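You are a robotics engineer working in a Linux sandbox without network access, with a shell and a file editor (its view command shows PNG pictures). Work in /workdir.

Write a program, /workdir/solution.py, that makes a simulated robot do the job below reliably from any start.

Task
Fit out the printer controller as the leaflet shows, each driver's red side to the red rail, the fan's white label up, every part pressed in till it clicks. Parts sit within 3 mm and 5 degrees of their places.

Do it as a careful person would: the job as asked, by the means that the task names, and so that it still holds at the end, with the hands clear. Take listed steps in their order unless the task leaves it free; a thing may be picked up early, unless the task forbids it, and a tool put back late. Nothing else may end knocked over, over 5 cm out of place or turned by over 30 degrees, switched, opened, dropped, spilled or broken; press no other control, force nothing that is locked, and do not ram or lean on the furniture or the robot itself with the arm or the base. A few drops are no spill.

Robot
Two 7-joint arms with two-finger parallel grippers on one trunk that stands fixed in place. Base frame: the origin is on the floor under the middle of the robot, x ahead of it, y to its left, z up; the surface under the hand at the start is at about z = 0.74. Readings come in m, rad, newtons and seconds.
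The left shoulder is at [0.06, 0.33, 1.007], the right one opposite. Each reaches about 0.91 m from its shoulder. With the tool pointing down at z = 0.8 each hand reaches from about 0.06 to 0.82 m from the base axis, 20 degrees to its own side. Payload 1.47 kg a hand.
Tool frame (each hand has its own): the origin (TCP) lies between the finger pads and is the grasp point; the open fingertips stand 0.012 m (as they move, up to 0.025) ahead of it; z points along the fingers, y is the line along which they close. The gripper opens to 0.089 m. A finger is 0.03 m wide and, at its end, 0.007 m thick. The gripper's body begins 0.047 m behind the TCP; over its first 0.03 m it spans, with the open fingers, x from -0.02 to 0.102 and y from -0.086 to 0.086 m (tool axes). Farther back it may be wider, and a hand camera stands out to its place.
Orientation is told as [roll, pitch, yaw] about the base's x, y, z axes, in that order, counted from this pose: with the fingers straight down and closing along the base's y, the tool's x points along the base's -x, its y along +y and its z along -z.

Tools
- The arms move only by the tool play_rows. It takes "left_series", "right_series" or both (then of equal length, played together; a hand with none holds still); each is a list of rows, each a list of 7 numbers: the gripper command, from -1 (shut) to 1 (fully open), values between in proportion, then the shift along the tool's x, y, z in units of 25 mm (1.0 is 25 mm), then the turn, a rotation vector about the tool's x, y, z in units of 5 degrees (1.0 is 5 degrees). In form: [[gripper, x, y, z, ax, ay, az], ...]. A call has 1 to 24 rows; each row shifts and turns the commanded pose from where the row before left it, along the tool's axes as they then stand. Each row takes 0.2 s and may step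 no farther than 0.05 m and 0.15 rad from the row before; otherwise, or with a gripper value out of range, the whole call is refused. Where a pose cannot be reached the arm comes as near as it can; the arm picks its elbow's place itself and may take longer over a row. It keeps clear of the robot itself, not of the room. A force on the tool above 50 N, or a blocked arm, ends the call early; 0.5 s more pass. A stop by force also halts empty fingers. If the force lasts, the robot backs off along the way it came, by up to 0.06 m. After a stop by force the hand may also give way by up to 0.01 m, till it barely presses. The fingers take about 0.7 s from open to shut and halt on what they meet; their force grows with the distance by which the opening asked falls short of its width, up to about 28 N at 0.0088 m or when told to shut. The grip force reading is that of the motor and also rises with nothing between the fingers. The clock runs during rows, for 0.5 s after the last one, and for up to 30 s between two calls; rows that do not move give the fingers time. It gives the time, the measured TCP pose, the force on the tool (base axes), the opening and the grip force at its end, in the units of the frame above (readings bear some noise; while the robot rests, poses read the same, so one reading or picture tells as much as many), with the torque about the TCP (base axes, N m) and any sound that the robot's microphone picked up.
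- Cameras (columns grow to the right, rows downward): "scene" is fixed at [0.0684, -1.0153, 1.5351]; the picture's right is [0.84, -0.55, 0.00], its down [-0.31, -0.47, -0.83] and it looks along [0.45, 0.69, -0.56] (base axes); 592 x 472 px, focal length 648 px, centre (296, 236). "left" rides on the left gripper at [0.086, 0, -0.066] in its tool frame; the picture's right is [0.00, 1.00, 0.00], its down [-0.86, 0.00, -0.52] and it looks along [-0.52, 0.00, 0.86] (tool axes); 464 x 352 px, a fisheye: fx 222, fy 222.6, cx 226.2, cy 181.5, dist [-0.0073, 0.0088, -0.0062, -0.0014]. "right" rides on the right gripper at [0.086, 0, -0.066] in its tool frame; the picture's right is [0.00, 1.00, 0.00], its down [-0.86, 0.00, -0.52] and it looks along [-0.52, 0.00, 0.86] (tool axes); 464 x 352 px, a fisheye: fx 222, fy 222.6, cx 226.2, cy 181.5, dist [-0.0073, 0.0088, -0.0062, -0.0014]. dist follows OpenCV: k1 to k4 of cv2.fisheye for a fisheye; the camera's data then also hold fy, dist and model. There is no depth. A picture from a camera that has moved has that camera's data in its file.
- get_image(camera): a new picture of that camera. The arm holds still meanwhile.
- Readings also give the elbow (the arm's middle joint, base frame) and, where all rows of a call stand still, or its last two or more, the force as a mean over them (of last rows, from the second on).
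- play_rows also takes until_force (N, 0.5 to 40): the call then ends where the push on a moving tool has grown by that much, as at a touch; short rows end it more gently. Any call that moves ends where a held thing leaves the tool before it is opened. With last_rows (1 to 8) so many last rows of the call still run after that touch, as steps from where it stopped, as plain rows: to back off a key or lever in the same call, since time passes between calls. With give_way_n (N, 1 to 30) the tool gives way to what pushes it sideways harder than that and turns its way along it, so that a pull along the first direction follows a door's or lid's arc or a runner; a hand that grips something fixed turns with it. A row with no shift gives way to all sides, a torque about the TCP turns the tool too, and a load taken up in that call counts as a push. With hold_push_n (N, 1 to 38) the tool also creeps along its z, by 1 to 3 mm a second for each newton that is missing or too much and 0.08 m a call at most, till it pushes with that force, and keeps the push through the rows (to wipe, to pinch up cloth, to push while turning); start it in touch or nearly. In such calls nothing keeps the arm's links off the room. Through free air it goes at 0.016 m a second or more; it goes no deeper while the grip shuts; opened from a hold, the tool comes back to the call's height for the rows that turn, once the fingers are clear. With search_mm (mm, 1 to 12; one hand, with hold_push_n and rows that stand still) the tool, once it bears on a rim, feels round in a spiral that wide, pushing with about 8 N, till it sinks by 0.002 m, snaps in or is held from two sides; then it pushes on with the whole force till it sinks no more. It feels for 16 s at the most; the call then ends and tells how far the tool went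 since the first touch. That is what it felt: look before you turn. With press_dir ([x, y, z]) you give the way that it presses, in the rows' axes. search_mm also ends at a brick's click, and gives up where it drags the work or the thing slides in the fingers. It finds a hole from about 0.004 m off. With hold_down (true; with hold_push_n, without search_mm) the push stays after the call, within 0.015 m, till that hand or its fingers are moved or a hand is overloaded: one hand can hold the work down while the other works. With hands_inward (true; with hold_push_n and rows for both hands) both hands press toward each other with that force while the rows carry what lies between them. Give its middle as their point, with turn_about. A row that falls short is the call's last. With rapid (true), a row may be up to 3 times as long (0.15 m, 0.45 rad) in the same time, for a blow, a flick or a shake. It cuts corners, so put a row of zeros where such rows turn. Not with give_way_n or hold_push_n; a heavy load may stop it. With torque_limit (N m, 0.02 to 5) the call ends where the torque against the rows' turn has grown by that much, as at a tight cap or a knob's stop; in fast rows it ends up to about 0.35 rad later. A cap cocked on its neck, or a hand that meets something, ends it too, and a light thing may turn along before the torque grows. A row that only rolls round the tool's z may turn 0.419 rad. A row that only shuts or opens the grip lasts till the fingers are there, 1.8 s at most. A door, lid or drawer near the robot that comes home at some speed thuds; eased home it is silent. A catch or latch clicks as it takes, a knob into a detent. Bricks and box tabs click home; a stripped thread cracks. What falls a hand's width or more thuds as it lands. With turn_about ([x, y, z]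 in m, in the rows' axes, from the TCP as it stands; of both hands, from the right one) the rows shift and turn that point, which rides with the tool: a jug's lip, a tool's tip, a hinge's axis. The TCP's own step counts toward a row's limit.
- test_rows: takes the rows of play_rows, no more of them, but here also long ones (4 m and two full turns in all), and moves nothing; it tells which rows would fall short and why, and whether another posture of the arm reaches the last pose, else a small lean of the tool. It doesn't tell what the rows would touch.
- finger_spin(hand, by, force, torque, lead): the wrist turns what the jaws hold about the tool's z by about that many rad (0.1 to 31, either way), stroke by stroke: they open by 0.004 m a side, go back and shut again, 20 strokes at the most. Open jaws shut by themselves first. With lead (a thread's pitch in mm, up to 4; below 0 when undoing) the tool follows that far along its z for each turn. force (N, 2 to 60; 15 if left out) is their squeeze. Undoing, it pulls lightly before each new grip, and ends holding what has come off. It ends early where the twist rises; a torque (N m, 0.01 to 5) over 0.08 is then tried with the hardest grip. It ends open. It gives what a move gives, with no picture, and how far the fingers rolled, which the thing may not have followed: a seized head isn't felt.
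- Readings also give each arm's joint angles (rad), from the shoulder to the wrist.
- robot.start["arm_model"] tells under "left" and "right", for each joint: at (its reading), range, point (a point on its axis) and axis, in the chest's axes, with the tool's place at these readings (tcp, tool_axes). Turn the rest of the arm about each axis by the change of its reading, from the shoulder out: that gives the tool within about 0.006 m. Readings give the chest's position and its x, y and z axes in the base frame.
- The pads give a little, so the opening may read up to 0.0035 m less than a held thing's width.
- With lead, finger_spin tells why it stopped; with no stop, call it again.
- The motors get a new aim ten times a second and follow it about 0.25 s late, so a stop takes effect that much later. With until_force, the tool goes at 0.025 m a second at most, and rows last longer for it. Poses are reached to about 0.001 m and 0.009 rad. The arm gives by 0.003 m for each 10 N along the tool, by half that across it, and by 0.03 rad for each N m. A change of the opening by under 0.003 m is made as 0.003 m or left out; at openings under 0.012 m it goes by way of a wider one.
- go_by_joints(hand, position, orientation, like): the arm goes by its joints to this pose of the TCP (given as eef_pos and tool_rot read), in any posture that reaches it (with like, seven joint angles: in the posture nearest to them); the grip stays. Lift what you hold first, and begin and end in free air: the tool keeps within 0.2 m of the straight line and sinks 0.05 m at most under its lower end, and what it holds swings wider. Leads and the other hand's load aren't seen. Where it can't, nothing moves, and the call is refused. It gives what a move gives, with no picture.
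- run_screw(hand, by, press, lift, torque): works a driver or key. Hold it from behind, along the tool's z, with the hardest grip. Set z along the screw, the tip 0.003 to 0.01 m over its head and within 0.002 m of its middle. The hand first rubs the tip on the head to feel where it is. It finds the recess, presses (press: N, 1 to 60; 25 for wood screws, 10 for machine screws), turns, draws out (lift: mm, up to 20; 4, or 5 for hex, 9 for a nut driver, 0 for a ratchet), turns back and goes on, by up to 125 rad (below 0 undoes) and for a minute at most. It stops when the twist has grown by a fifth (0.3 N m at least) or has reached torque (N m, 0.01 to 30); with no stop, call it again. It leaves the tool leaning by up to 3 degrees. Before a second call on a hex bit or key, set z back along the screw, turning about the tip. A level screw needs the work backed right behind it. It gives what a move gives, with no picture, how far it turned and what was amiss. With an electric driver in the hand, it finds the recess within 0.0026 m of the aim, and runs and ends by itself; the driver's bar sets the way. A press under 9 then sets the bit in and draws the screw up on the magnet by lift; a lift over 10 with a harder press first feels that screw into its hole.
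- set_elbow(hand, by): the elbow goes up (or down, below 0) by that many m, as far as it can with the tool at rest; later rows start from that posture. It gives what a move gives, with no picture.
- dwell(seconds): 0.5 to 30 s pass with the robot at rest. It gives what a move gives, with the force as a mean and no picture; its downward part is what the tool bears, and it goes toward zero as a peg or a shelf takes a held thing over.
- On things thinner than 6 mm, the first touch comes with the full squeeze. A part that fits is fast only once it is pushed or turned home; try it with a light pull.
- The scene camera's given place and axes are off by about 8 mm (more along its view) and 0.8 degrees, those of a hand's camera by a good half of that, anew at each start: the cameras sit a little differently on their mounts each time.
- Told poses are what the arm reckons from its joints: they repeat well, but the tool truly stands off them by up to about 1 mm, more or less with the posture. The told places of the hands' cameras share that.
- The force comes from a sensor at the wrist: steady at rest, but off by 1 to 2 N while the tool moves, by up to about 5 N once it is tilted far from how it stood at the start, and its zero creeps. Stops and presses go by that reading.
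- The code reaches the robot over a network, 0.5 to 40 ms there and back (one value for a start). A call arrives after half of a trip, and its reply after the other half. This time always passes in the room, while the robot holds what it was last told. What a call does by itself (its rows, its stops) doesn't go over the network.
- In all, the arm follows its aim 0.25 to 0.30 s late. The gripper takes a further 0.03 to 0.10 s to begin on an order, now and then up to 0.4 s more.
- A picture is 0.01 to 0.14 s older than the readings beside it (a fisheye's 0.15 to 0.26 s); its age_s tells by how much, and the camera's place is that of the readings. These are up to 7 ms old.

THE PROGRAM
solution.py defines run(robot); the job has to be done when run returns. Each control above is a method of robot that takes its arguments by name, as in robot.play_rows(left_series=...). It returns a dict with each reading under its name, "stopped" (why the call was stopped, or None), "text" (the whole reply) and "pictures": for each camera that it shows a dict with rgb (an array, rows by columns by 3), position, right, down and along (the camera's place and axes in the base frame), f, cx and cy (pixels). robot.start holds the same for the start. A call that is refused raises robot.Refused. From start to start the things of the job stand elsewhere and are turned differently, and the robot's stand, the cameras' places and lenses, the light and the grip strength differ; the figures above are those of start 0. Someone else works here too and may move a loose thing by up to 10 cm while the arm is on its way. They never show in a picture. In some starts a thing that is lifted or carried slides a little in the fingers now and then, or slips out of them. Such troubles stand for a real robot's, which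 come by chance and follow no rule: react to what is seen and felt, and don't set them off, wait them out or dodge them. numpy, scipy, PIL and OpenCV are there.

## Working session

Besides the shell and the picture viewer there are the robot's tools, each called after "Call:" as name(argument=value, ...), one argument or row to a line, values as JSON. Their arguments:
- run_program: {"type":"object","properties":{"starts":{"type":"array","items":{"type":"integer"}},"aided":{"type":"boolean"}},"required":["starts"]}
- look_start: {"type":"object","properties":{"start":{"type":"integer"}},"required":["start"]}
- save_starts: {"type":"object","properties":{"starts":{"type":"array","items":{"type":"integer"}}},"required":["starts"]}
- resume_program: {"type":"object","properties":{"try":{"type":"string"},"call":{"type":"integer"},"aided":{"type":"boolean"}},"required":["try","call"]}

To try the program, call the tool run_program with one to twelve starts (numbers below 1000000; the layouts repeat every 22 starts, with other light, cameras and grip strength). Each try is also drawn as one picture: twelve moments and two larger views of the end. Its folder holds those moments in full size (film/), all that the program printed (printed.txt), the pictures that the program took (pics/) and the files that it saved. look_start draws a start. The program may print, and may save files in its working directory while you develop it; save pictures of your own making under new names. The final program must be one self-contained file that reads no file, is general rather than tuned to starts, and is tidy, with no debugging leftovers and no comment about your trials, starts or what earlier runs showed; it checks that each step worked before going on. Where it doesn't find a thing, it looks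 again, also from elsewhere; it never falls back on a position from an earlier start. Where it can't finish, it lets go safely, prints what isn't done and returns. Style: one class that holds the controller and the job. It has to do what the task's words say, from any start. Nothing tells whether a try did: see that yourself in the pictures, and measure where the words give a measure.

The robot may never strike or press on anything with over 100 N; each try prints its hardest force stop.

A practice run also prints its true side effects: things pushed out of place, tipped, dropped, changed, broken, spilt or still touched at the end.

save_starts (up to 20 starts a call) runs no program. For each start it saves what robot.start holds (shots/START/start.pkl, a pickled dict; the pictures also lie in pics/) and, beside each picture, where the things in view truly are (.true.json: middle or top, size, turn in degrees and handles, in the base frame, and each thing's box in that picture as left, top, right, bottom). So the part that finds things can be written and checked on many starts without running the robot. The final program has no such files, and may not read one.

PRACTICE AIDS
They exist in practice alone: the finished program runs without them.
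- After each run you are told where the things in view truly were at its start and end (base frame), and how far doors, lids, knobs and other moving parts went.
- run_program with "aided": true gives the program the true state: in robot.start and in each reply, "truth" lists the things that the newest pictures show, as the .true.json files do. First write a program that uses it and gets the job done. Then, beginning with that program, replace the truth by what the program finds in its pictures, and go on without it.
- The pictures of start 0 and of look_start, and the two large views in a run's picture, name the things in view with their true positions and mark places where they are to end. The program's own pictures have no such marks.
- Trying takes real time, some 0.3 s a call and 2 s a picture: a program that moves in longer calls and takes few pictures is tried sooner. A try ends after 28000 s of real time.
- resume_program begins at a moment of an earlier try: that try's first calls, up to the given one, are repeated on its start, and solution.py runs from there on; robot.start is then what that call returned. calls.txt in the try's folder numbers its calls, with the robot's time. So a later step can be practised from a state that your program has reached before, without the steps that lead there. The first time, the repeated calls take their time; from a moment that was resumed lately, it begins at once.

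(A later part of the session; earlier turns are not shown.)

```bash
cd /workdir; ls; wc -l src/*.py
```

```text
__pycache__
ba.py
base.py
build.sh
core.py
dims.py
env.sh
exp1.py
exp2.py
exp3.py
exp4.py
exp5.py
exp6.py
exp7.py
kin.py
lay.py
lib.py
lib2.py
m5.py
mk.sh
mont.py
off.py
pal.py
pics
runs
shapes.py
sheet.py
shots
solution.py
src
start0
t1.py
t2.py
t3.py
t4.py
t5.py
t6.py
t7.py
t8.py
tc.py
tdry.py
tmp
tp.py
tpl.py
ts.py
two.sh
up.py
vis.py
  144 src/a_geometry.py
  198 src/b_shapes.py
  181 src/c_vision.py
   43 src/d_grasps.py
   41 src/dev_gather.py
   55 src/dev_tail.py
  152 src/e_robot.py
  342 src/f_seeing.py
  152 src/g_planning.py
  303 src/h_handling.py
 1611 total
```

```bash
cd /workdir; cat src/a_geometry.py src/b_shapes.py
```

```text
"""Fits out the printer controller: drivers, plugs, fuses, wifi module, lid and fan.

Things are found by matching drawn models of the kit against the hand cameras' pictures. A planner
chains grasps that stand each part up and bring it to its socket, where it is pressed till it clicks.
Poses are 4 x 4 matrices in metres; the shapes of the kit and the hand are given in millimetres.
"""
import functools
import itertools
from types import SimpleNamespace as Record

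import cv2
import numpy as np
from scipy.spatial.transform import Rotation

MM = 1e-3
DEG = np.pi / 180
X, Y, Z = np.eye(3)
DOWN = np.diag([-1., 1., -1.])
SIDE = {'left': 1, 'right': -1}


# ---------------------------------------------------------------- poses

def rot(vector):
    vector = np.asarray(vector, float)
    return Rotation.from_rotvec(vector.reshape(-1, 3)).as_matrix().reshape(vector.shape + (3,))


def rotvec(T):
    return Rotation.from_matrix(T[..., :3, :3].reshape(-1, 3, 3)).as_rotvec().reshape(T.shape[:-2] + (3,))


def pose(rotation=np.eye(3), position=(0, 0, 0)):
    T = np.zeros(np.broadcast_shapes(np.shape(rotation)[:-2], np.shape(position)[:-1]) + (4, 4))
    T[..., :3, :3], T[..., :3, 3], T[..., 3, 3] = rotation, position, 1
    return T


def inv(T):
    return np.linalg.inv(T)


def norm(vector):
    return np.linalg.norm(vector, axis=-1)


def put(T, points):
    return np.asarray(points) @ T[:3, :3].T + T[:3, 3]


def twist(x):
    return pose(rot(x[3:]), x[:3])


def untwist(T):
    return np.concatenate([T[..., :3, 3], rotvec(T)], -1)


def turned(angle):
    return pose(rot(np.multiply.outer(angle, Z)))


def shifted(T, offset):
    return pose(T[..., :3, :3], T[..., :3, 3] + offset)


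def raised(T, height):
    return shifted(T, np.multiply.outer(height, Z))


def aligning(a, b):
    """The least rotation that brings direction a to direction b."""
    axis = np.cross(a, b)
    angle = np.arctan2(norm(axis), np.dot(a, b))
    return rot(angle * (axis / norm(axis) if norm(axis) > 1e-9 else X))


def between(A, B, share):
    share = np.asarray(share)[..., None]
    return pose(A[:3, :3] @ rot(share * rotvec(inv(A) @ B)), A[:3, 3] + share * (B - A)[:3, 3])


def tilt(T):
    return np.arccos(np.clip(T[..., 2, 2], -1, 1))


def lean(tool):
    return np.pi - tilt(tool)


def grid(*axes):
    return np.stack(np.meshgrid(*axes, indexing='ij'), -1).reshape(-1, len(axes))


# ---------------------------------------------------------------- arms

def arm_model(start, hand):
    data = start['arm_model'][hand]
    chest = pose(np.transpose(start['chest axes']), start['chest position'])
    axes = np.array(data['axis']) @ chest[:3, :3].T
    return Record(side=SIDE[hand], at=np.array(data['at']), limits=np.array(data['range']).T,
                  points=put(chest, data['point']), axes=axes / norm(axes)[:, None],
                  tool=chest @ pose(np.transpose(data['tool_axes']), data['tcp']))


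def forward(arm, joints):
    """Tool poses and Jacobians (turns weighed as 0.3 m a radian) for rows of joint angles."""
    turns = rot((joints - arm.at)[..., None] * arm.axes)
    links = pose(turns, arm.points - np.einsum('njab,jb->nja', turns, arm.points))
    for j in range(1, 7):
        links[:, j] = links[:, j - 1] @ links[:, j]
    tools = links[:, 6] @ arm.tool
    axes = np.einsum('njab,jb->nja', links[..., :3, :3], arm.axes)
    points = np.einsum('njab,jb->nja', links[..., :3, :3], arm.points) + links[..., :3, 3]
    jacobian = np.concatenate([np.cross(axes, tools[:, None, :3, 3] - points), .3 * axes], -1)
    return tools, jacobian.transpose(0, 2, 1)


def postures(arm, tools, near=None):
    """Elbow-up joint angles for tool poses, and how awkward each is (infinite when out of reach)."""
    wrist = tools[:, :3, 3] - .27 * tools[:, :3, 2] - arm.points[0]
    azimuth = np.arctan2(wrist[:, 1], wrist[:, 0])
    joints = np.tile([0, .3, 0, 1.6, 0, 1.3, 0.], (len(tools), 1))
    joints[:, 0] = np.clip(-arm.side * azimuth, -1.6, 1.6)
    roll = rotvec(inv(forward(arm, joints)[0]) @ tools)
    joints[:, 6] = roll @ (arm.axes[6] @ arm.tool[:3, :3])
    if near is not None:
        joints[:] = near
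    for step in range(22):
        reached, jacobian = forward(arm, joints)
        error = np.c_[(tools - reached)[:, :3, 3], .3 * rotvec(tools @ inv(reached))]
        square = jacobian @ jacobian.transpose(0, 2, 1)
        wish = -joints * [0, 0, .4, 0, 0, 0, 0] * (step < 16)
        rest = error[..., None] - jacobian @ wish[..., None]
        change = wish + (jacobian.transpose(0, 2, 1) @ np.linalg.solve(square + 1e-4 * np.eye(6), rest))[..., 0]
        change /= np.maximum(1, abs(change).max(1, keepdims=True) / .5)
        joints = np.clip(joints + change, *(arm.limits + [[.1], [-.1]]))
    room = np.minimum(joints - arm.limits[0], arm.limits[1] - joints).min(1)
    agility = np.sqrt(abs(np.linalg.eigvalsh(square)[:, 0]))
    cost = (.03 / np.maximum(agility, 1e-3)) ** 2 + 2 * np.maximum(0, .45 - room) + .05 * abs(joints[:, 4])
    body = wrist + arm.points[0]
    free = (norm(body[:, :2]) > .24) & (norm(wrist[:, :2]) > .2) & (body[:, 0] > .1) & (body[:, 1] * arm.side > -.3)
    return joints, np.where((norm(error) < .3 * MM) & (agility > .025) & (joints[:, 3] > .2) & free, cost, np.inf)


# ---------------------------------------------------------------- shapes of the kit and the hand

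PALETTE = {
    'table': (.46, .54, .49), 'wood': (.63, .58, .46), 'grey': (.28, .28, .26), 'black': (.13, .13, .12),
    'dark': (.15, .19, .15), 'pins': (.24, .21, .13), 'silver': (.43, .44, .43), 'white': (.66, .66, .62),
    'pcb': (.12, .27, .18), 'green': (.19, .51, .28), 'blue': (.16, .34, .6), 'yellow': (.6, .49, .13),
    'red': (.58, .17, .14), 'orange': (.64, .39, .11), 'purple': (.34, .25, .4),
}
MATERIAL = {name: number for number, name in enumerate(PALETTE)}


def span(length, middle=0):
    return middle - length / 2, middle + length / 2


def box(material, x, y, z, cuts=(), solid=True):
    """A box, less what lies beyond the planes in cuts (normal, point). Paint is not solid."""
    low, high = np.sort([x, y, z], 1).T
    planes = [np.c_[np.r_[np.eye(3), -np.eye(3)], np.r_[high, -low]]]
    planes += [[np.r_[normal, np.dot(normal, point)] / norm(normal)] for normal, point in cuts]
    return Record(material=material, planes=np.vstack(planes) * [1, 1, 1, MM], low=low * MM, high=high * MM, solid=solid)


def disc(material, axis, middle, radius, extent, solid=False):
    spans = [span(2 * radius, c) for c in middle]
    spans.insert(axis, extent)
    normals = [np.insert([np.cos(a), np.sin(a)], axis, 0) for a in DEG * np.array([30, 60, 120, 150, 210, 240, 300, 330])]
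    return box(material, *spans, [(n, np.insert(np.array(middle, float), axis, 0) + radius * n) for n in normals], solid)


def frame(material, middle, inner, wall, z, bevel=0, rail=None):
    """Four walls round an opening; rail is the material of the wall on the -x side."""
    (x, y), (a, b), walls = middle, np.divide(inner, 2), []
    for s in (-1, 1):
        cut_x = [((-s, 0, 1), (x + s * a, 0, z[1] - bevel))] if bevel else []
        cut_y = [((0, -s, 1), (0, y + s * b, z[1] - bevel))] if bevel else []
        walls += [box(rail if rail and s < 0 else material, (x + s * a, x + s * (a + wall)), span(2 * (b + wall), y), z, cut_x),
                  box(material, span(2 * (a + bevel), x), (y + s * b, y + s * (b + wall)), z, cut_y)]
    return walls


def model(solids):
    low, high = np.array([s.low for s in solids]), np.array([s.high for s in solids])
    counts = [len(s.planes) for s in solids]
    hard = np.array([s.solid for s in solids])
    corners = (low[:, None] + grid(*[(0, 1)] * 3) * (high - low)[:, None])[hard]
    return Record(planes=np.vstack([s.planes for s in solids]), first=np.r_[0, np.cumsum(counts)],
                  materials=np.repeat([MATERIAL[s.material] for s in solids], counts), corners=corners,
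                  points=low[:, None] + grid(*[(0, .5, 1)] * 3) * (high - low)[:, None],
                  middle=(low[hard].min(0) + high[hard].max(0)) / 2, size=high[hard].max(0) - low[hard].min(0))


DRIVER_SOCKETS = [(-52 + 26 * i, 25) for i in range(5)]
PLUG_SOCKETS = [(-60 + 27 * i, -27) for i in range(3)]
FUSE_SOCKETS = [(24, -29), (57, -29)]
WIFI_SOCKET = (52, -3)
HOLDERS = {'plug holder': [(135, 25), (185, 25), (235, 25)], 'fuse holder': [(-130, -105), (-180, -105)],
           'wifi holder': [(-235, -105)]}
BOARD = np.array([660, 280, 12]) * MM
CASE_RIM = 9.9
LID_TOP = 28


def case_model():
    solids = frame('grey', (0, 0), (164.3, 104.4), 1.9, (-10.5, CASE_RIM))
    solids += [box('grey', span(166), span(106), (-10.5, -8.5)), box('pcb', span(154.3), span(94.3), (-1.6, 0)),
               box('black', span(13.5, -5), span(13.5, -7), (0, 1.7))]
    solids += [disc('silver', 2, (-62 + 11 * i, -6), 3.1, (0, 5.2), True) for i in range(4)]
    solids += frame('white', WIFI_SOCKET, (20.6, 2.4), 3.1, (0, 7.9), 1.2)
    for (x, y), colour in zip(DRIVER_SOCKETS, ['blue'] * 3 + ['yellow'] * 2):
        solids += frame('black', (x, y), (13.6, 19.2), 3.05, (0, 8), 1.4, 'red')
        solids.append(box(colour, span(19.3, x), span(6.3, 8.85), (0, .1), solid=False))
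    for x, y in PLUG_SOCKETS:
        solids += frame('green', (x, y), (14.3, 8.3), 3.2, (0, 8.9), 1.3)
        solids.append(box('pcb', span(14.3, x), span(8.3, y), (0, .1), solid=False))
    for (x, y), colour in zip(FUSE_SOCKETS, ('red', 'blue')):
        solids += frame('black', (x, y), (15.1, 2.3), 3.05, (0, 7.8), 1.2)
        solids += [box(colour, span(21, x), span(6.4, -40.2), (0, .1), solid=False),
                   box('black', span(15.1, x), span(2.3, y), (0, .1), solid=False)]
    return model(solids)


def holder_model(inner):
    return model(frame('grey', (0, 0), inner, 3.2, (0, 8.5), .8) + [box('wood', span(inner[0]), span(inner[1]), (0, .1), solid=False)])


def driver_model(colour):
    return model([box('pins', span(13.2), span(18.8), (0, 5.9)), box(colour, span(15.1), span(20.6), (5.65, 8.9)),
                  box('red', (-8.2, -4.5), span(20.7), (5.45, 9.4)), box('black', (4.5, 8.2), span(20.7), (5.45, 9.4)),
                  box(colour, span(10.7), span(13.9), (5.9, 22.3))])


def plug_model():
    solids = [box('green', span(13.8), span(7.85), (0, 9.2)), box('green', span(17.3), span(12.7), (8.2, 22.6))]
    for s in (-1, 1):
        solids += [disc('dark', 1, (s * 4.05, 15.9), 2, span(16)),
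                   box('dark', span(4.3, s * 4.1), span(4.2), (21.6, 22.7), solid=False)]
    return model(solids)


def fuse_model(colour):
    return model([box('silver', span(14.4), span(1.8), (0, 7.3)), box(colour, span(18.8), span(4.8), (6.3, 18.8))])


def wifi_model():
    return model([box('black', span(20), span(2), (0, 11.9)), box('purple', span(24.4), span(1.8), (10, 28)),
                  box('silver', span(16.2), span(5.2), (13.5, 21.2)), box('black', span(24.4), span(4.8), (7.6, 11.9))])


def lid_model():
    solids = [box('orange', span(168), span(108), (0, LID_TOP)), box('orange', span(160), span(100), (-6, 0)),
              disc('dark', 2, (0, 0), 16.4, (27, 28.1))]
    solids += frame('orange', (0, 0), (40.8, 40.8), 3, (27, 38), 1)
    solids += [box('dark', span(1.5, s * (40 + 7 * i)), span(60), (27, 28.1), solid=False) for s in (-1, 1) for i in range(6)]
    return model(solids)


def fan_model():
    return model([box('black', span(40), span(40), (0, 19.9)), disc('black', 2, (0, 0), 17.9, (1, 19.95)),
                  disc('white', 2, (0, 0), 7.7, (1, 20.1))])


def tip_reach(width):
    """How far the fingertips stand ahead of the TCP at an opening (mm)."""
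    return np.sqrt(55 ** 2 - ((width - 17) / 2) ** 2) - 29.9


def finger_model(width):
    tip, a, solids = tip_reach(width), width / 2, []
    for s in (-1, 1):
        for half, y, z in ((14.7, (a, a + 2.2), (tip - 39.2, tip - 1.6)), (15.5, (a + 2.2, a + 7.2), (tip - 40.2, tip))):
            bevels = [((k, 0, 1), (k * (half - 2.4), 0, z[1])) for k in (-1, 1)]
            solids.append(box('black', span(2 * half), np.multiply(s, y), z, bevels))
        solids += [box('black', span(15.2), (s * (a + 6), s * (a + 14)), (tip - 50, tip - 12)),
                   disc('black', 0, (s * (a + 10.9), tip - 46.3), 5.15, span(27.9))]
    return model(solids)


def shell(boxes, step):
    """Points on the faces of boxes (mm)."""
    points = []
    for spans in boxes:
        low, high = np.sort(spans, 1).T
        inside = grid(*[np.linspace(a, b, int(np.ceil((b - a) / step)) + 1) for a, b in zip(low, high)])
        points.append(inside[(np.isclose(inside, low) | np.isclose(inside, high)).any(1)])
    return np.vstack(points) * MM


@functools.lru_cache(None)
def hand_outline(width, opening):
    """Points on the fingers, as they sweep from opening to width, and on the rest of the hand."""
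    tip, a, b = tip_reach(width), width / 2, opening / 2
    fingers = [(span(30), (s * (a + 1), s * (b + 7.2)), (tip - 24, tip)) for s in (-1, 1)]
    fingers += [(span(15.2), (s * (b + 10), s * (b + 14)), (tip - 24, tip - 12)) for s in (-1, 1)]
    body = [(span(24), (s * (a + 4), s * (b + 12)), (tip - 42, tip - 26)) for s in (-1, 1)]
    body += [(span(30), span(2 * b + 44), (-47, tip - 44)), (span(40), span(2 * b + 84), (-77, -44)),
             (span(76), span(104), (-130, -68)), ((-58, -35), span(32), (-120, -83)), ((35, 109), span(44), (-105, -60))]
    return shell(fingers, 4.5), np.r_[shell(body, 15), shell([(span(100), span(110), (-320, -130))], 50)]


def kind(shape, colour, rests, turns=2, sockets=(), slack=None, holder=None, perch=0.):
    """rests: the directions that may point up on a flat top; turns: the order of its symmetry;
    slack: the tilt (degrees) from which it falls upright; perch: its height when it stands in its holder."""
    return Record(model=shape, colour=MATERIAL[colour], rests=[np.divide(up, norm(up)) for up in rests], turns=turns,
                  sockets=sockets, slack=slack, holder=holder, perch=perch * MM, large=shape.size[0] > .1,
                  hull=shell([np.transpose([shape.middle - shape.size / 2, shape.middle + shape.size / 2]) / MM], 12),
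                  groups=None, stances=None)


DRIVER_RESTS = [Z, (1, 0, -.225), (-1, 0, -.225), (0, 1, -.265), (0, -1, -.265), -Z]
KINDS = {
    'case': kind(case_model(), 'pcb', [Z], 1),
    'blue driver': kind(driver_model('blue'), 'blue', DRIVER_RESTS, 1, DRIVER_SOCKETS[:3], slack=18),
    'yellow driver': kind(driver_model('yellow'), 'yellow', DRIVER_RESTS, 1, DRIVER_SOCKETS[3:], slack=18),
    'plug': kind(plug_model(), 'green', [Z, Y, X, -Z], 2, PLUG_SOCKETS, slack=6),
    'red fuse': kind(fuse_model('red'), 'red', [Y, X, -Z], 2, FUSE_SOCKETS[:1], holder='fuse holder', perch=2),
    'blue fuse': kind(fuse_model('blue'), 'blue', [Y, X, -Z], 2, FUSE_SOCKETS[1:], holder='fuse holder', perch=2),
    'wifi module': kind(wifi_model(), 'purple', [Y, X], 2, [WIFI_SOCKET], holder='wifi holder', perch=1),
    'lid': kind(lid_model(), 'orange', [Z], 2, [(0, 0)]),
    'fan': kind(fan_model(), 'black', [Z, X, -Z], 4, [(0, 0)]),
    'plug holder': kind(holder_model((15.3, 9.3)), 'grey', [Z]),
    'fuse holder': kind(holder_model((15.9, 3.3)), 'grey', [Z]),
    'wifi holder': kind(holder_model((21.9, 3.4)), 'grey', [Z]),
}
PARTS = [name for name in KINDS if KINDS[name].sockets]


def same_colour(name):
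    return [other for other in KINDS if KINDS[other].colour == KINDS[name].colour]


def resting(shape, rotation, place):
    """Poses in which the shape's middle lies over place and its lowest corner at place's height."""
    offset = rotation @ shape.middle
    offset[..., 2] = (rotation[..., 2, :] @ shape.corners.reshape(-1, 3).T).min(-1)
    return pose(rotation, place - offset)
```

```bash
cd /workdir; cat src/c_vision.py src/d_grasps.py src/e_robot.py
```

```text
# ---------------------------------------------------------------- drawing models into fisheye pictures

def distorted(lens, angle):
    square, k = np.minimum(angle * angle, 2.2), lens.dist
    return 1 + square * (k[0] + square * (k[1] + square * (k[2] + square * k[3])))


def project(lens, points):
    radius = np.hypot(points[..., 0], points[..., 1]) + 1e-12
    angle = np.arctan2(radius, points[..., 2])
    return lens.centre + lens.focal * points[..., :2] * (angle * distorted(lens, angle) / radius)[..., None]


def unproject(lens, pixels):
    flat = (pixels - lens.centre) / lens.focal
    radius = angle = norm(flat) + 1e-12
    for _ in range(6):
        angle = radius / distorted(lens, angle)
    return np.concatenate([flat * (np.sin(angle) / radius)[..., None], np.cos(angle)[..., None]], -1)


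def lens_model(picture):
    """The lens, with the ray of each pixel and of four scattered samples in each pixel."""
    lens = Record(centre=np.array([picture['cx'], picture['cy']]), focal=np.array([picture['f'], picture['fy']]),
                  dist=picture['dist'], size=np.array(picture['rgb'].shape[1::-1]), rays={})
    for fine in (1, 2):
        pixels = np.mgrid[:lens.size[0] * fine, :lens.size[1] * fine].T + .5
        pixels += np.random.default_rng(0).uniform(-.5, .5, pixels.shape) * (fine - 1)
        lens.rays[fine] = np.ascontiguousarray(unproject(lens, pixels / fine - .5).transpose(2, 0, 1), np.float32)
    return lens


def window(lens, points, margin):
    pixels = project(lens, points).reshape(-1, 2)
    return np.clip(np.r_[pixels.min(0) - margin, pixels.max(0) + margin + 2], 0, np.tile(lens.size, 2)).astype(int)


def crop(image, area):
    return image[area[1]:area[3], area[0]:area[2]]


def render(lens, items, area, fine=1):
    """For (shape, pose in the camera) items: each sample's face number (0: none) and inverse distance."""
    x0, y0, x1, y1 = area * fine
    rays = lens.rays[fine][:, y0:y1, x0:x1]
    near, faces, base = np.zeros(rays.shape[1:], np.float32), np.zeros(rays.shape[1:], np.int32), 1
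    for shape, T in items:
        normals = shape.planes[:, :3] @ T[:3, :3].T
        offsets = shape.planes[:, 3] + normals @ T[:3, 3]
        planes = (normals / offsets[:, None]).astype(np.float32)
        pixels = (project(lens, put(T, shape.points)) + .5) * fine - [x0, y0]
        low, high = pixels.min(1), pixels.max(1)
        pad = 1 + .03 * (high - low).max(1, keepdims=True)
        bounds = np.clip(np.c_[low - pad, high + pad + 1], 0, [x1 - x0, y1 - y0] * 2).astype(int)
        for i in np.flatnonzero((bounds[:, 2:] > bounds[:, :2]).all(1)):
            a, b, c, d = bounds[i]
            ids = np.arange(shape.first[i], shape.first[i + 1])
            front = offsets[ids] < 0
            if front.any():
                crossing = (planes[ids] @ rays[:, b:d, a:c].reshape(3, -1)).reshape(-1, d - b, c - a)
                entry = crossing[front].min(0)
                hit = (entry > crossing[~front].max(0)) & (entry > near[b:d, a:c])
                near[b:d, a:c][hit] = entry[hit]
                faces[b:d, a:c][hit] = base + ids[front][crossing[front][:, hit].argmin(0)]
        base += len(shape.planes)
    return faces, near


def blur(image, sigma):
    return cv2.GaussianBlur(image, (0, 0), sigma, borderType=cv2.BORDER_REPLICATE)


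def band(image, sigma):
    return blur(image, sigma) - blur(image, 3 * sigma + 1.5)


def halve(image):
    return cv2.resize(image, None, fx=.5, fy=.5, interpolation=cv2.INTER_AREA)


def paint(seen, faces):
    """The picture redrawn with one colour for each face, on a smooth backdrop."""
    flat = faces.ravel()
    count = np.maximum(np.bincount(flat), 1)[:, None]
    free = halve((faces == 0).astype(np.float32))
    weight = (blur(free, .8) ** 6 + 1e-9)[..., None]
    backdrop = (blur(seen * weight, 2) + .01 * blur(seen * weight, 6)) / (blur(weight, 2) + .01 * blur(weight, 6))[..., None]
    colours, missing = 0, seen
    for _ in range(3):
        samples = cv2.resize(missing, None, fx=2, fy=2, interpolation=cv2.INTER_NEAREST).reshape(-1, 3)
        colours = np.clip(colours + np.transpose([np.bincount(flat, c) for c in samples.T]) / count, 0, None)
        colours[0] = 0
        drawn = halve(colours.astype(np.float32)[faces]) + backdrop * free[..., None]
        missing = seen - blur(drawn, .6)
    return drawn


def edge_equations(view, items, sigma):
    """Normal equations for the twist of the first item that brings its edges onto those in the picture."""
    lens, (shape, T) = view.lens, items[0]
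    area = window(lens, put(T, shape.points), 6 + 2 * sigma)
    if min(area[2:] - area[:2]) < 8:
        return np.zeros((6, 6)), np.zeros(6)
    seen = crop(view.image, area)
    faces, near = render(lens, items, area, 2)
    drawn = band(paint(seen, faces), np.hypot(sigma, .5))
    edges = cv2.morphologyEx(faces.astype(np.float32), cv2.MORPH_GRADIENT, np.ones((2, 2))) > 0
    reach = np.ones((2 * int(2 * sigma + 1.6) + 1,) * 2, np.uint8)
    foremost = cv2.dilate(near * edges, reach)[::2, ::2]
    own = cv2.dilate(near * (edges & (faces <= len(shape.planes))), reach)[::2, ::2]
    v, u = np.nonzero((own > 0) & (own >= foremost))
    residual = (band(seen, sigma) - drawn)[v, u]
    slope = np.stack([cv2.Sobel(drawn, cv2.CV_32F, 1 - k, k, scale=1 / 8)[v, u] for k in (0, 1)], -1)
    steep = np.sqrt((slope ** 2).sum((1, 2)))
    weight = 1 / (1 + (norm(residual) / (.02 + .5 * sigma * steep)) ** 2) / (.03 + steep)
    points = lens.rays[1][:, v + area[1], u + area[0]].T / own[v, u, None]
    flow = np.stack([project(lens, points + 1e-5 * axis) - project(lens, points) for axis in T[:3, :3].T], -1) / 1e-5
    jacobian = -slope @ np.concatenate([flow, np.cross(put(inv(T), points)[:, None], flow)], -1)
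    weighted = (jacobian * weight[:, None, None]).reshape(-1, 6)
    return weighted.T @ jacobian.reshape(-1, 6), weighted.T @ residual.ravel()


def align(sights, T, pivot, spread, blurs=(2.5, 2, 1.5, 1.2, 1, .7, .7, .7)):
    """Refines a pose on the edges in (view, world-to-camera, shape, other items) sights.
    spread tells how far the thing may shift along (mm) and turn about (degrees) the pivot's axes."""
    local = inv(pivot) @ T
    back = inv(local)
    adjoint = np.block([[back[:3, :3], np.cross(back[:3, 3], back[:3, :3].T).T], [np.zeros((3, 3)), back[:3, :3]]])
    stiffness, move = np.diag((2 / np.multiply(spread, np.repeat([MM, DEG], 3))) ** 2), np.eye(4)
    for sigma in blurs:
        equations = [edge_equations(view, [(shape, to_camera @ pivot @ move @ local), *others], sigma)
                     for view, to_camera, shape, others in sights]
        matrix, vector = map(sum, zip(*equations))
        step = np.linalg.solve(adjoint.T @ matrix @ adjoint + stiffness, 1.2 * adjoint.T @ vector - stiffness @ untwist(move))
        move = move @ twist(step)
    return pivot @ move @ local


# ---------------------------------------------------------------- colours

LEVELS = 40


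def colour_table():
    """Log likelihood of each colour under each material, over a range of shade and glare."""
    colours = (grid(*[np.arange(LEVELS) + .5] * 3) / LEVELS).astype(np.float32) ** 2
    table = np.full((len(PALETTE), len(colours)), .05, np.float32)
    shades = {.4: .08, .55: .12, .7: .17, .85: .2, 1: .2, 1.15: .15, 1.35: .08}
    glares = {0: .7, .07: .15, .16: .09, .3: .04, .5: .02}
    for row, base in zip(table, PALETTE.values()):
        for (shade, a), (glare, b) in itertools.product(shades.items(), glares.items()):
            middle = np.minimum(np.multiply(base, shade), 1) * (1 - glare) + .9 * glare
            sigma = .012 + .04 * middle.max()
            away = colours - middle.astype(np.float32)
            square = (away ** 2).sum(1) - .75 * (away @ (middle / norm(middle))) ** 2
            row += a * b * np.exp(-square / (2 * sigma ** 2)) / (31.5 * sigma ** 3)
    return np.log(table)


def colour_codes(image):
    return np.minimum(np.sqrt(image) * LEVELS, LEVELS - 1).astype(np.int32) @ np.array([LEVELS ** 2, LEVELS, 1], np.int32)


def match(sights, shape, T, offsets, samples=200):
    """The colour evidence for a shape at a pose moved by each of the offsets, and the area (mm2) it is summed over."""
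    middle, total, seen = put(T, shape.middle), np.zeros(len(offsets)), 1
    for sight in sights:
        lens, to_camera, evidence = sight.lens, sight.to_camera, sight.evidence
        area = window(lens, put(to_camera @ T, shape.points), 1)
        faces, near = render(lens, [(shape, to_camera @ T)], area)
        v, u = np.nonzero(faces)
        stride = len(v) // samples + 1
        v, u = v[::stride], u[::stride]
        shifts = np.rint(project(lens, put(to_camera, middle + offsets)) - project(lens, put(to_camera, middle))).astype(int)
        rows = np.clip(v + area[1] + shifts[:, 1:], 0, lens.size[1] - 1)
        columns = np.clip(u + area[0] + shifts[:, :1], 0, lens.size[0] - 1)
        areas = (near[v, u] * lens.focal[0] * MM) ** -2 * stride / len(sights)
        total += evidence[shape.materials[faces[v, u] - 1], rows, columns] @ areas
        seen += sight.clear[v + area[1], u + area[0]] @ areas
    return total, seen


# ---------------------------------------------------------------- grasps

def pad_contact(face):
    """For each place of a pad's tip over a depth raster of 0.5 mm: the level it meets and the area (mm2) it touches."""
    level = cv2.dilate(face, np.ones((73, 61), np.uint8), anchor=(30, 72))
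    area = np.zeros_like(face)
    for height in np.unique(face)[1:]:
        touched = cv2.boxFilter(np.float32(face > height - .35), -1, (61, 73), anchor=(30, 72), normalize=False,
                                borderType=cv2.BORDER_CONSTANT)
        area[level == height] = touched[level == height] / 4
    near = np.ones((5, 5), np.uint8)
    return level, cv2.erode(area, near) * (cv2.dilate(level, near) - cv2.erode(level, near) < .4)


def grasp_groups(shape):
    """The ways to pinch a shape that hold with an error of 1 mm, grouped by the tool's turn and the width."""
    low, high, middle = shape.corners[:, 0] / MM, shape.corners[:, 7] / MM, shape.middle / MM
    half = int(min(norm(shape.size) / MM / 2, 36)) + 14
    steps, groups = np.arange(-half, half + .1, .5), []
    for axis, closing in enumerate(np.eye(3)):
        others = [k for k in range(3) if k != axis]
        narrow = high[:, axis] - low[:, axis] < 80
        opening = max(high[narrow, axis].max() - low[narrow, axis].min() + 4.5, 12.5)
        for angle in np.arange(0, 360, 5) * DEG:
            along = rot(angle * closing) @ (Y if axis == 2 else -Z)
            across = np.cross(closing, along)
            raster = middle + steps[:, None, None] * along + steps[:, None] * across
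            inside = np.all([(raster[..., k, None] >= low[:, k]) & (raster[..., k, None] <= high[:, k]) for k in others], 0)
            (a, area_a), (b, area_b) = (pad_contact(np.float32(np.where(inside, side, -99).max(-1)))
                                        for side in (high[:, axis], -low[:, axis]))
            raster[..., axis] = (a - b) / 2
            depth = steps[inside.any((1, 2))].max() + 4
            keep = np.ix_(np.flatnonzero(steps < depth)[::2], np.flatnonzero(steps % 1.5 == 0))
            widths, areas, places = np.round(a + b)[keep], np.minimum(area_a, area_b)[keep], raster[keep]
            for rounded in np.unique(widths[(areas > 4) & (widths < 80) & (widths > (axis == 2) * (opening - 6))]):
                chosen = (widths == rounded) & (areas > 4)
                width = float((a + b)[keep][chosen].max())
                groups += [Record(turn=np.transpose([s * across, s * closing, along]), width=width, opening=opening,
                                  places=(places[chosen] - tip_reach(width) * along) * MM, cost=6 / areas[chosen] + (width < 4))
                           for s in (1, -1)]
    return groups

# ---------------------------------------------------------------- the robot and the job

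TABLE = .74
MAP_CORNER, MAP_SIZE = np.array([.1, -.75]), (1050, 1500)
TILE = 3
TILES = np.dstack([*(np.indices(np.floor_divide(MAP_SIZE, TILE)) * TILE * MM + (MAP_CORNER + MM)[:, None, None]),
                   np.full(np.floor_divide(MAP_SIZE, TILE), TABLE + BOARD[2])])
STEEPEST, REACH = 61 * DEG, .69
YAWS, PITCHES = np.arange(0, 360, 15) * DEG, np.arange(-60, 61, 7.5) * DEG
RESTING, FREE = (6, 6, .5, .3, .3, 20), (6, 6, 6, 20, 20, 20)


def cells(points):
    index = np.clip(((points[..., :2] - MAP_CORNER) / MM + .5).astype(int), 0, np.subtract(MAP_SIZE, 1))
    return index[..., 0], index[..., 1]


def clearance(heights, tools, points):
    """For each tool pose, how far the lowest of the points is above the height map."""
    world = points @ tools[:, :3, :3].transpose(0, 2, 1) + tools[:, None, :3, 3]
    return (world[..., 2] - heights[cells(world)]).min(1, initial=1)


def gaps(heights, places, points):
    """Like clearance, for one set of points moved to each of the places; without a map, above a height of 0."""
    if heights is None:
        return places[:, 2] + points[:, 2].min()
    rows, columns = cells(places)
    index = (rows * MAP_SIZE[1] + columns)[:, None] + np.rint(points[:, :2] / MM).astype(int) @ [MAP_SIZE[1], 1]
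    return places[:, 2] + (np.float32(points[:, 2]) - heights.take(index, mode='clip')).min(1)


def widened(heights, margin):
    return cv2.dilate(heights, np.ones((2 * margin + 1,) * 2, np.uint8))


def narrowed(mask, margin):
    return cv2.erode(mask, np.ones((2 * margin + 1,) * 2, np.uint8))


def stamped(ground, things):
    """A height map with the things' solids put on it."""
    heights = np.zeros_like(ground)
    solids = [corners for thing in things for corners in put(thing.pose, thing.kind.model.corners)]
    for corners in sorted(solids, key=lambda corners: corners[:, 2].max()):
        cv2.fillConvexPoly(heights, cv2.convexHull(np.int32(np.transpose(cells(corners)[::-1]))), corners[:, 2].max())
    return np.maximum(heights, ground)


class Fitter:
    def __init__(self, robot):
        self.robot, self.reading = robot, robot.start
        self.arms = {hand: arm_model(robot.start, hand) for hand in SIDE}
        self.lenses = {hand: lens_model(robot.start['pictures'][hand]) for hand in SIDE}
        self.mounts, self.opening, self.parked = {}, {}, set()
        for hand in SIDE:
            picture = robot.start['pictures'][hand]
            camera = pose(np.transpose([picture[key] for key in ('right', 'down', 'along')]), picture['position'])
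            self.mounts[hand] = inv(self.tool(hand)) @ camera
            self.opening[hand] = self.width(hand)
        self.gains, self.likelihood = dict.fromkeys(SIDE, 1.), colour_table()
        self.ground = np.full(MAP_SIZE, TABLE + .07, np.float32)
        self.board = self.table = self.held = None
        self.clicked = False
        self.things, self.load, self.efforts = [], np.zeros((0, 3)), {}

    # ------------------------------------------------------------ moving

    def tool(self, hand):
        turn = Rotation.from_euler('xyz', self.reading[hand + '_tool_rot']).as_matrix()
        return pose(turn @ DOWN, self.reading[hand + '_eef_pos'])

    def joints(self, hand):
        return np.array(self.reading[hand + '_joint angles'])

    def width(self, hand):
        return self.reading[hand + '_width'] / MM

    def call(self, control, **arguments):
        self.reading = getattr(self.robot, control)(**arguments)
        self.clicked |= 'snap' in str(self.reading.get('heard'))
        return not self.reading['stopped']

    def play(self, hand, steps, **options):
        """Plays twists of the tool as rows; false if the call was stopped."""
        grip = np.clip(self.opening[hand] / 44.5 - 1, -1, 1)
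        rows = np.c_[np.full(len(steps), grip), steps / np.repeat([.025, 5 * DEG], 3)].tolist()
        return all(self.call('play_rows', **{hand + '_series': rows[i:i + 24]}, **options) for i in range(0, len(rows), 24))

    def grip(self, hand, opening):
        self.opening[hand] = opening
        self.play(hand, np.zeros((3, 6)))

    def line(self, hand, target, pace=.03, settle=2, **options):
        """Moves the tool straight to target; false if it was stopped on the way."""
        start = self.tool(hand)
        way = untwist(inv(start) @ target)
        count = int(max(norm(way[:3]) / pace, norm(way[3:]) / .12)) + 1
        poses = between(start, target, np.linspace(0, 1, count + 1))
        return self.play(hand, np.r_[untwist(inv(poses[:-1]) @ poses[1:]), np.zeros((settle, 6))], **options)

    def swing(self, hand, target, joints):
        angles = Rotation.from_matrix(target[:3, :3] @ DOWN).as_euler('xyz')
        try:
            return self.call('go_by_joints', hand=hand, position=target[:3, 3].tolist(), orientation=angles.tolist(),
                             like=joints.tolist())
        except self.robot.Refused as refusal:
            self.note('refused', refusal)
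            return False

    def arrived(self, hand, target, within=2 * MM):
        return norm(untwist(inv(self.tool(hand)) @ target) * [1, 1, 1, .08, .08, .08]) < within

    def travel(self, hand, target):
        """Brings the tool to a pose in free air by joints, rising first as far as the way requires."""
        arm, heights = self.arms[hand], self.airspace()
        opening = round(self.width(hand))
        points = np.r_[(*hand_outline(opening, opening), self.load)]
        ends, share = np.array([self.tool(hand), target]), np.linspace(0, 1, 21)
        lowest = (ends[:, 2, :3] @ points.T).min(1) + ends[:, 2, 3]
        self.parked.discard(hand)
        for level, fold in itertools.product(TABLE + np.array([0, .05, .07, .09, .12, .15]), (0, .4)):
            first, last = raised(ends, np.maximum(level - lowest, 0))
            start = postures(arm, first[None], self.joints(hand))[0][0] if level > lowest[0] else self.joints(hand)
            (goal,), (cost,) = postures(arm, last[None])
            path = start + np.outer(share, goal - start) + np.outer(1 - abs(2 * share - 1), [0, -fold, 0, 0, 0, 0, 0])
            tools = forward(arm, path)[0]
            margin = .006 + .025 * min(1, abs(goal - start).max()) * np.sin(np.pi * share)
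            if np.isfinite(cost) and (clearance(heights, tools, points) > margin).all() and (level > TABLE + .1 or not fold):
                break
        else:
            return False
        self.note('travel', hand, level.round(2), fold, (goal - start).round(1))
        if level > lowest[0] and not self.line(hand, first, settle=0):
            return False
        stray = norm(tools[:, :3, 3] - between(first, last, share)[:, :3, 3]).max()
        if (fold or stray > .12 or tools[:, 2, 3].min() < min(first[2, 3], last[2, 3]) - .035):
            if not self.swing(hand, tools[10], path[10]):
                return False
        return self.swing(hand, last, goal) and self.line(hand, target) and self.arrived(hand, target, 3 * MM)

    def park(self, hand):
        if hand not in self.parked:
            side = SIDE[hand]
            self.travel(hand, pose(rot(side * 130 * DEG * Z) @ DOWN, [.33, .56 * side, 1.06]))
            self.parked.add(hand)

    def take_up(self, hand):
        """Clears the way for one hand by parking the other."""
        self.park('left' if hand == 'right' else 'right')
```

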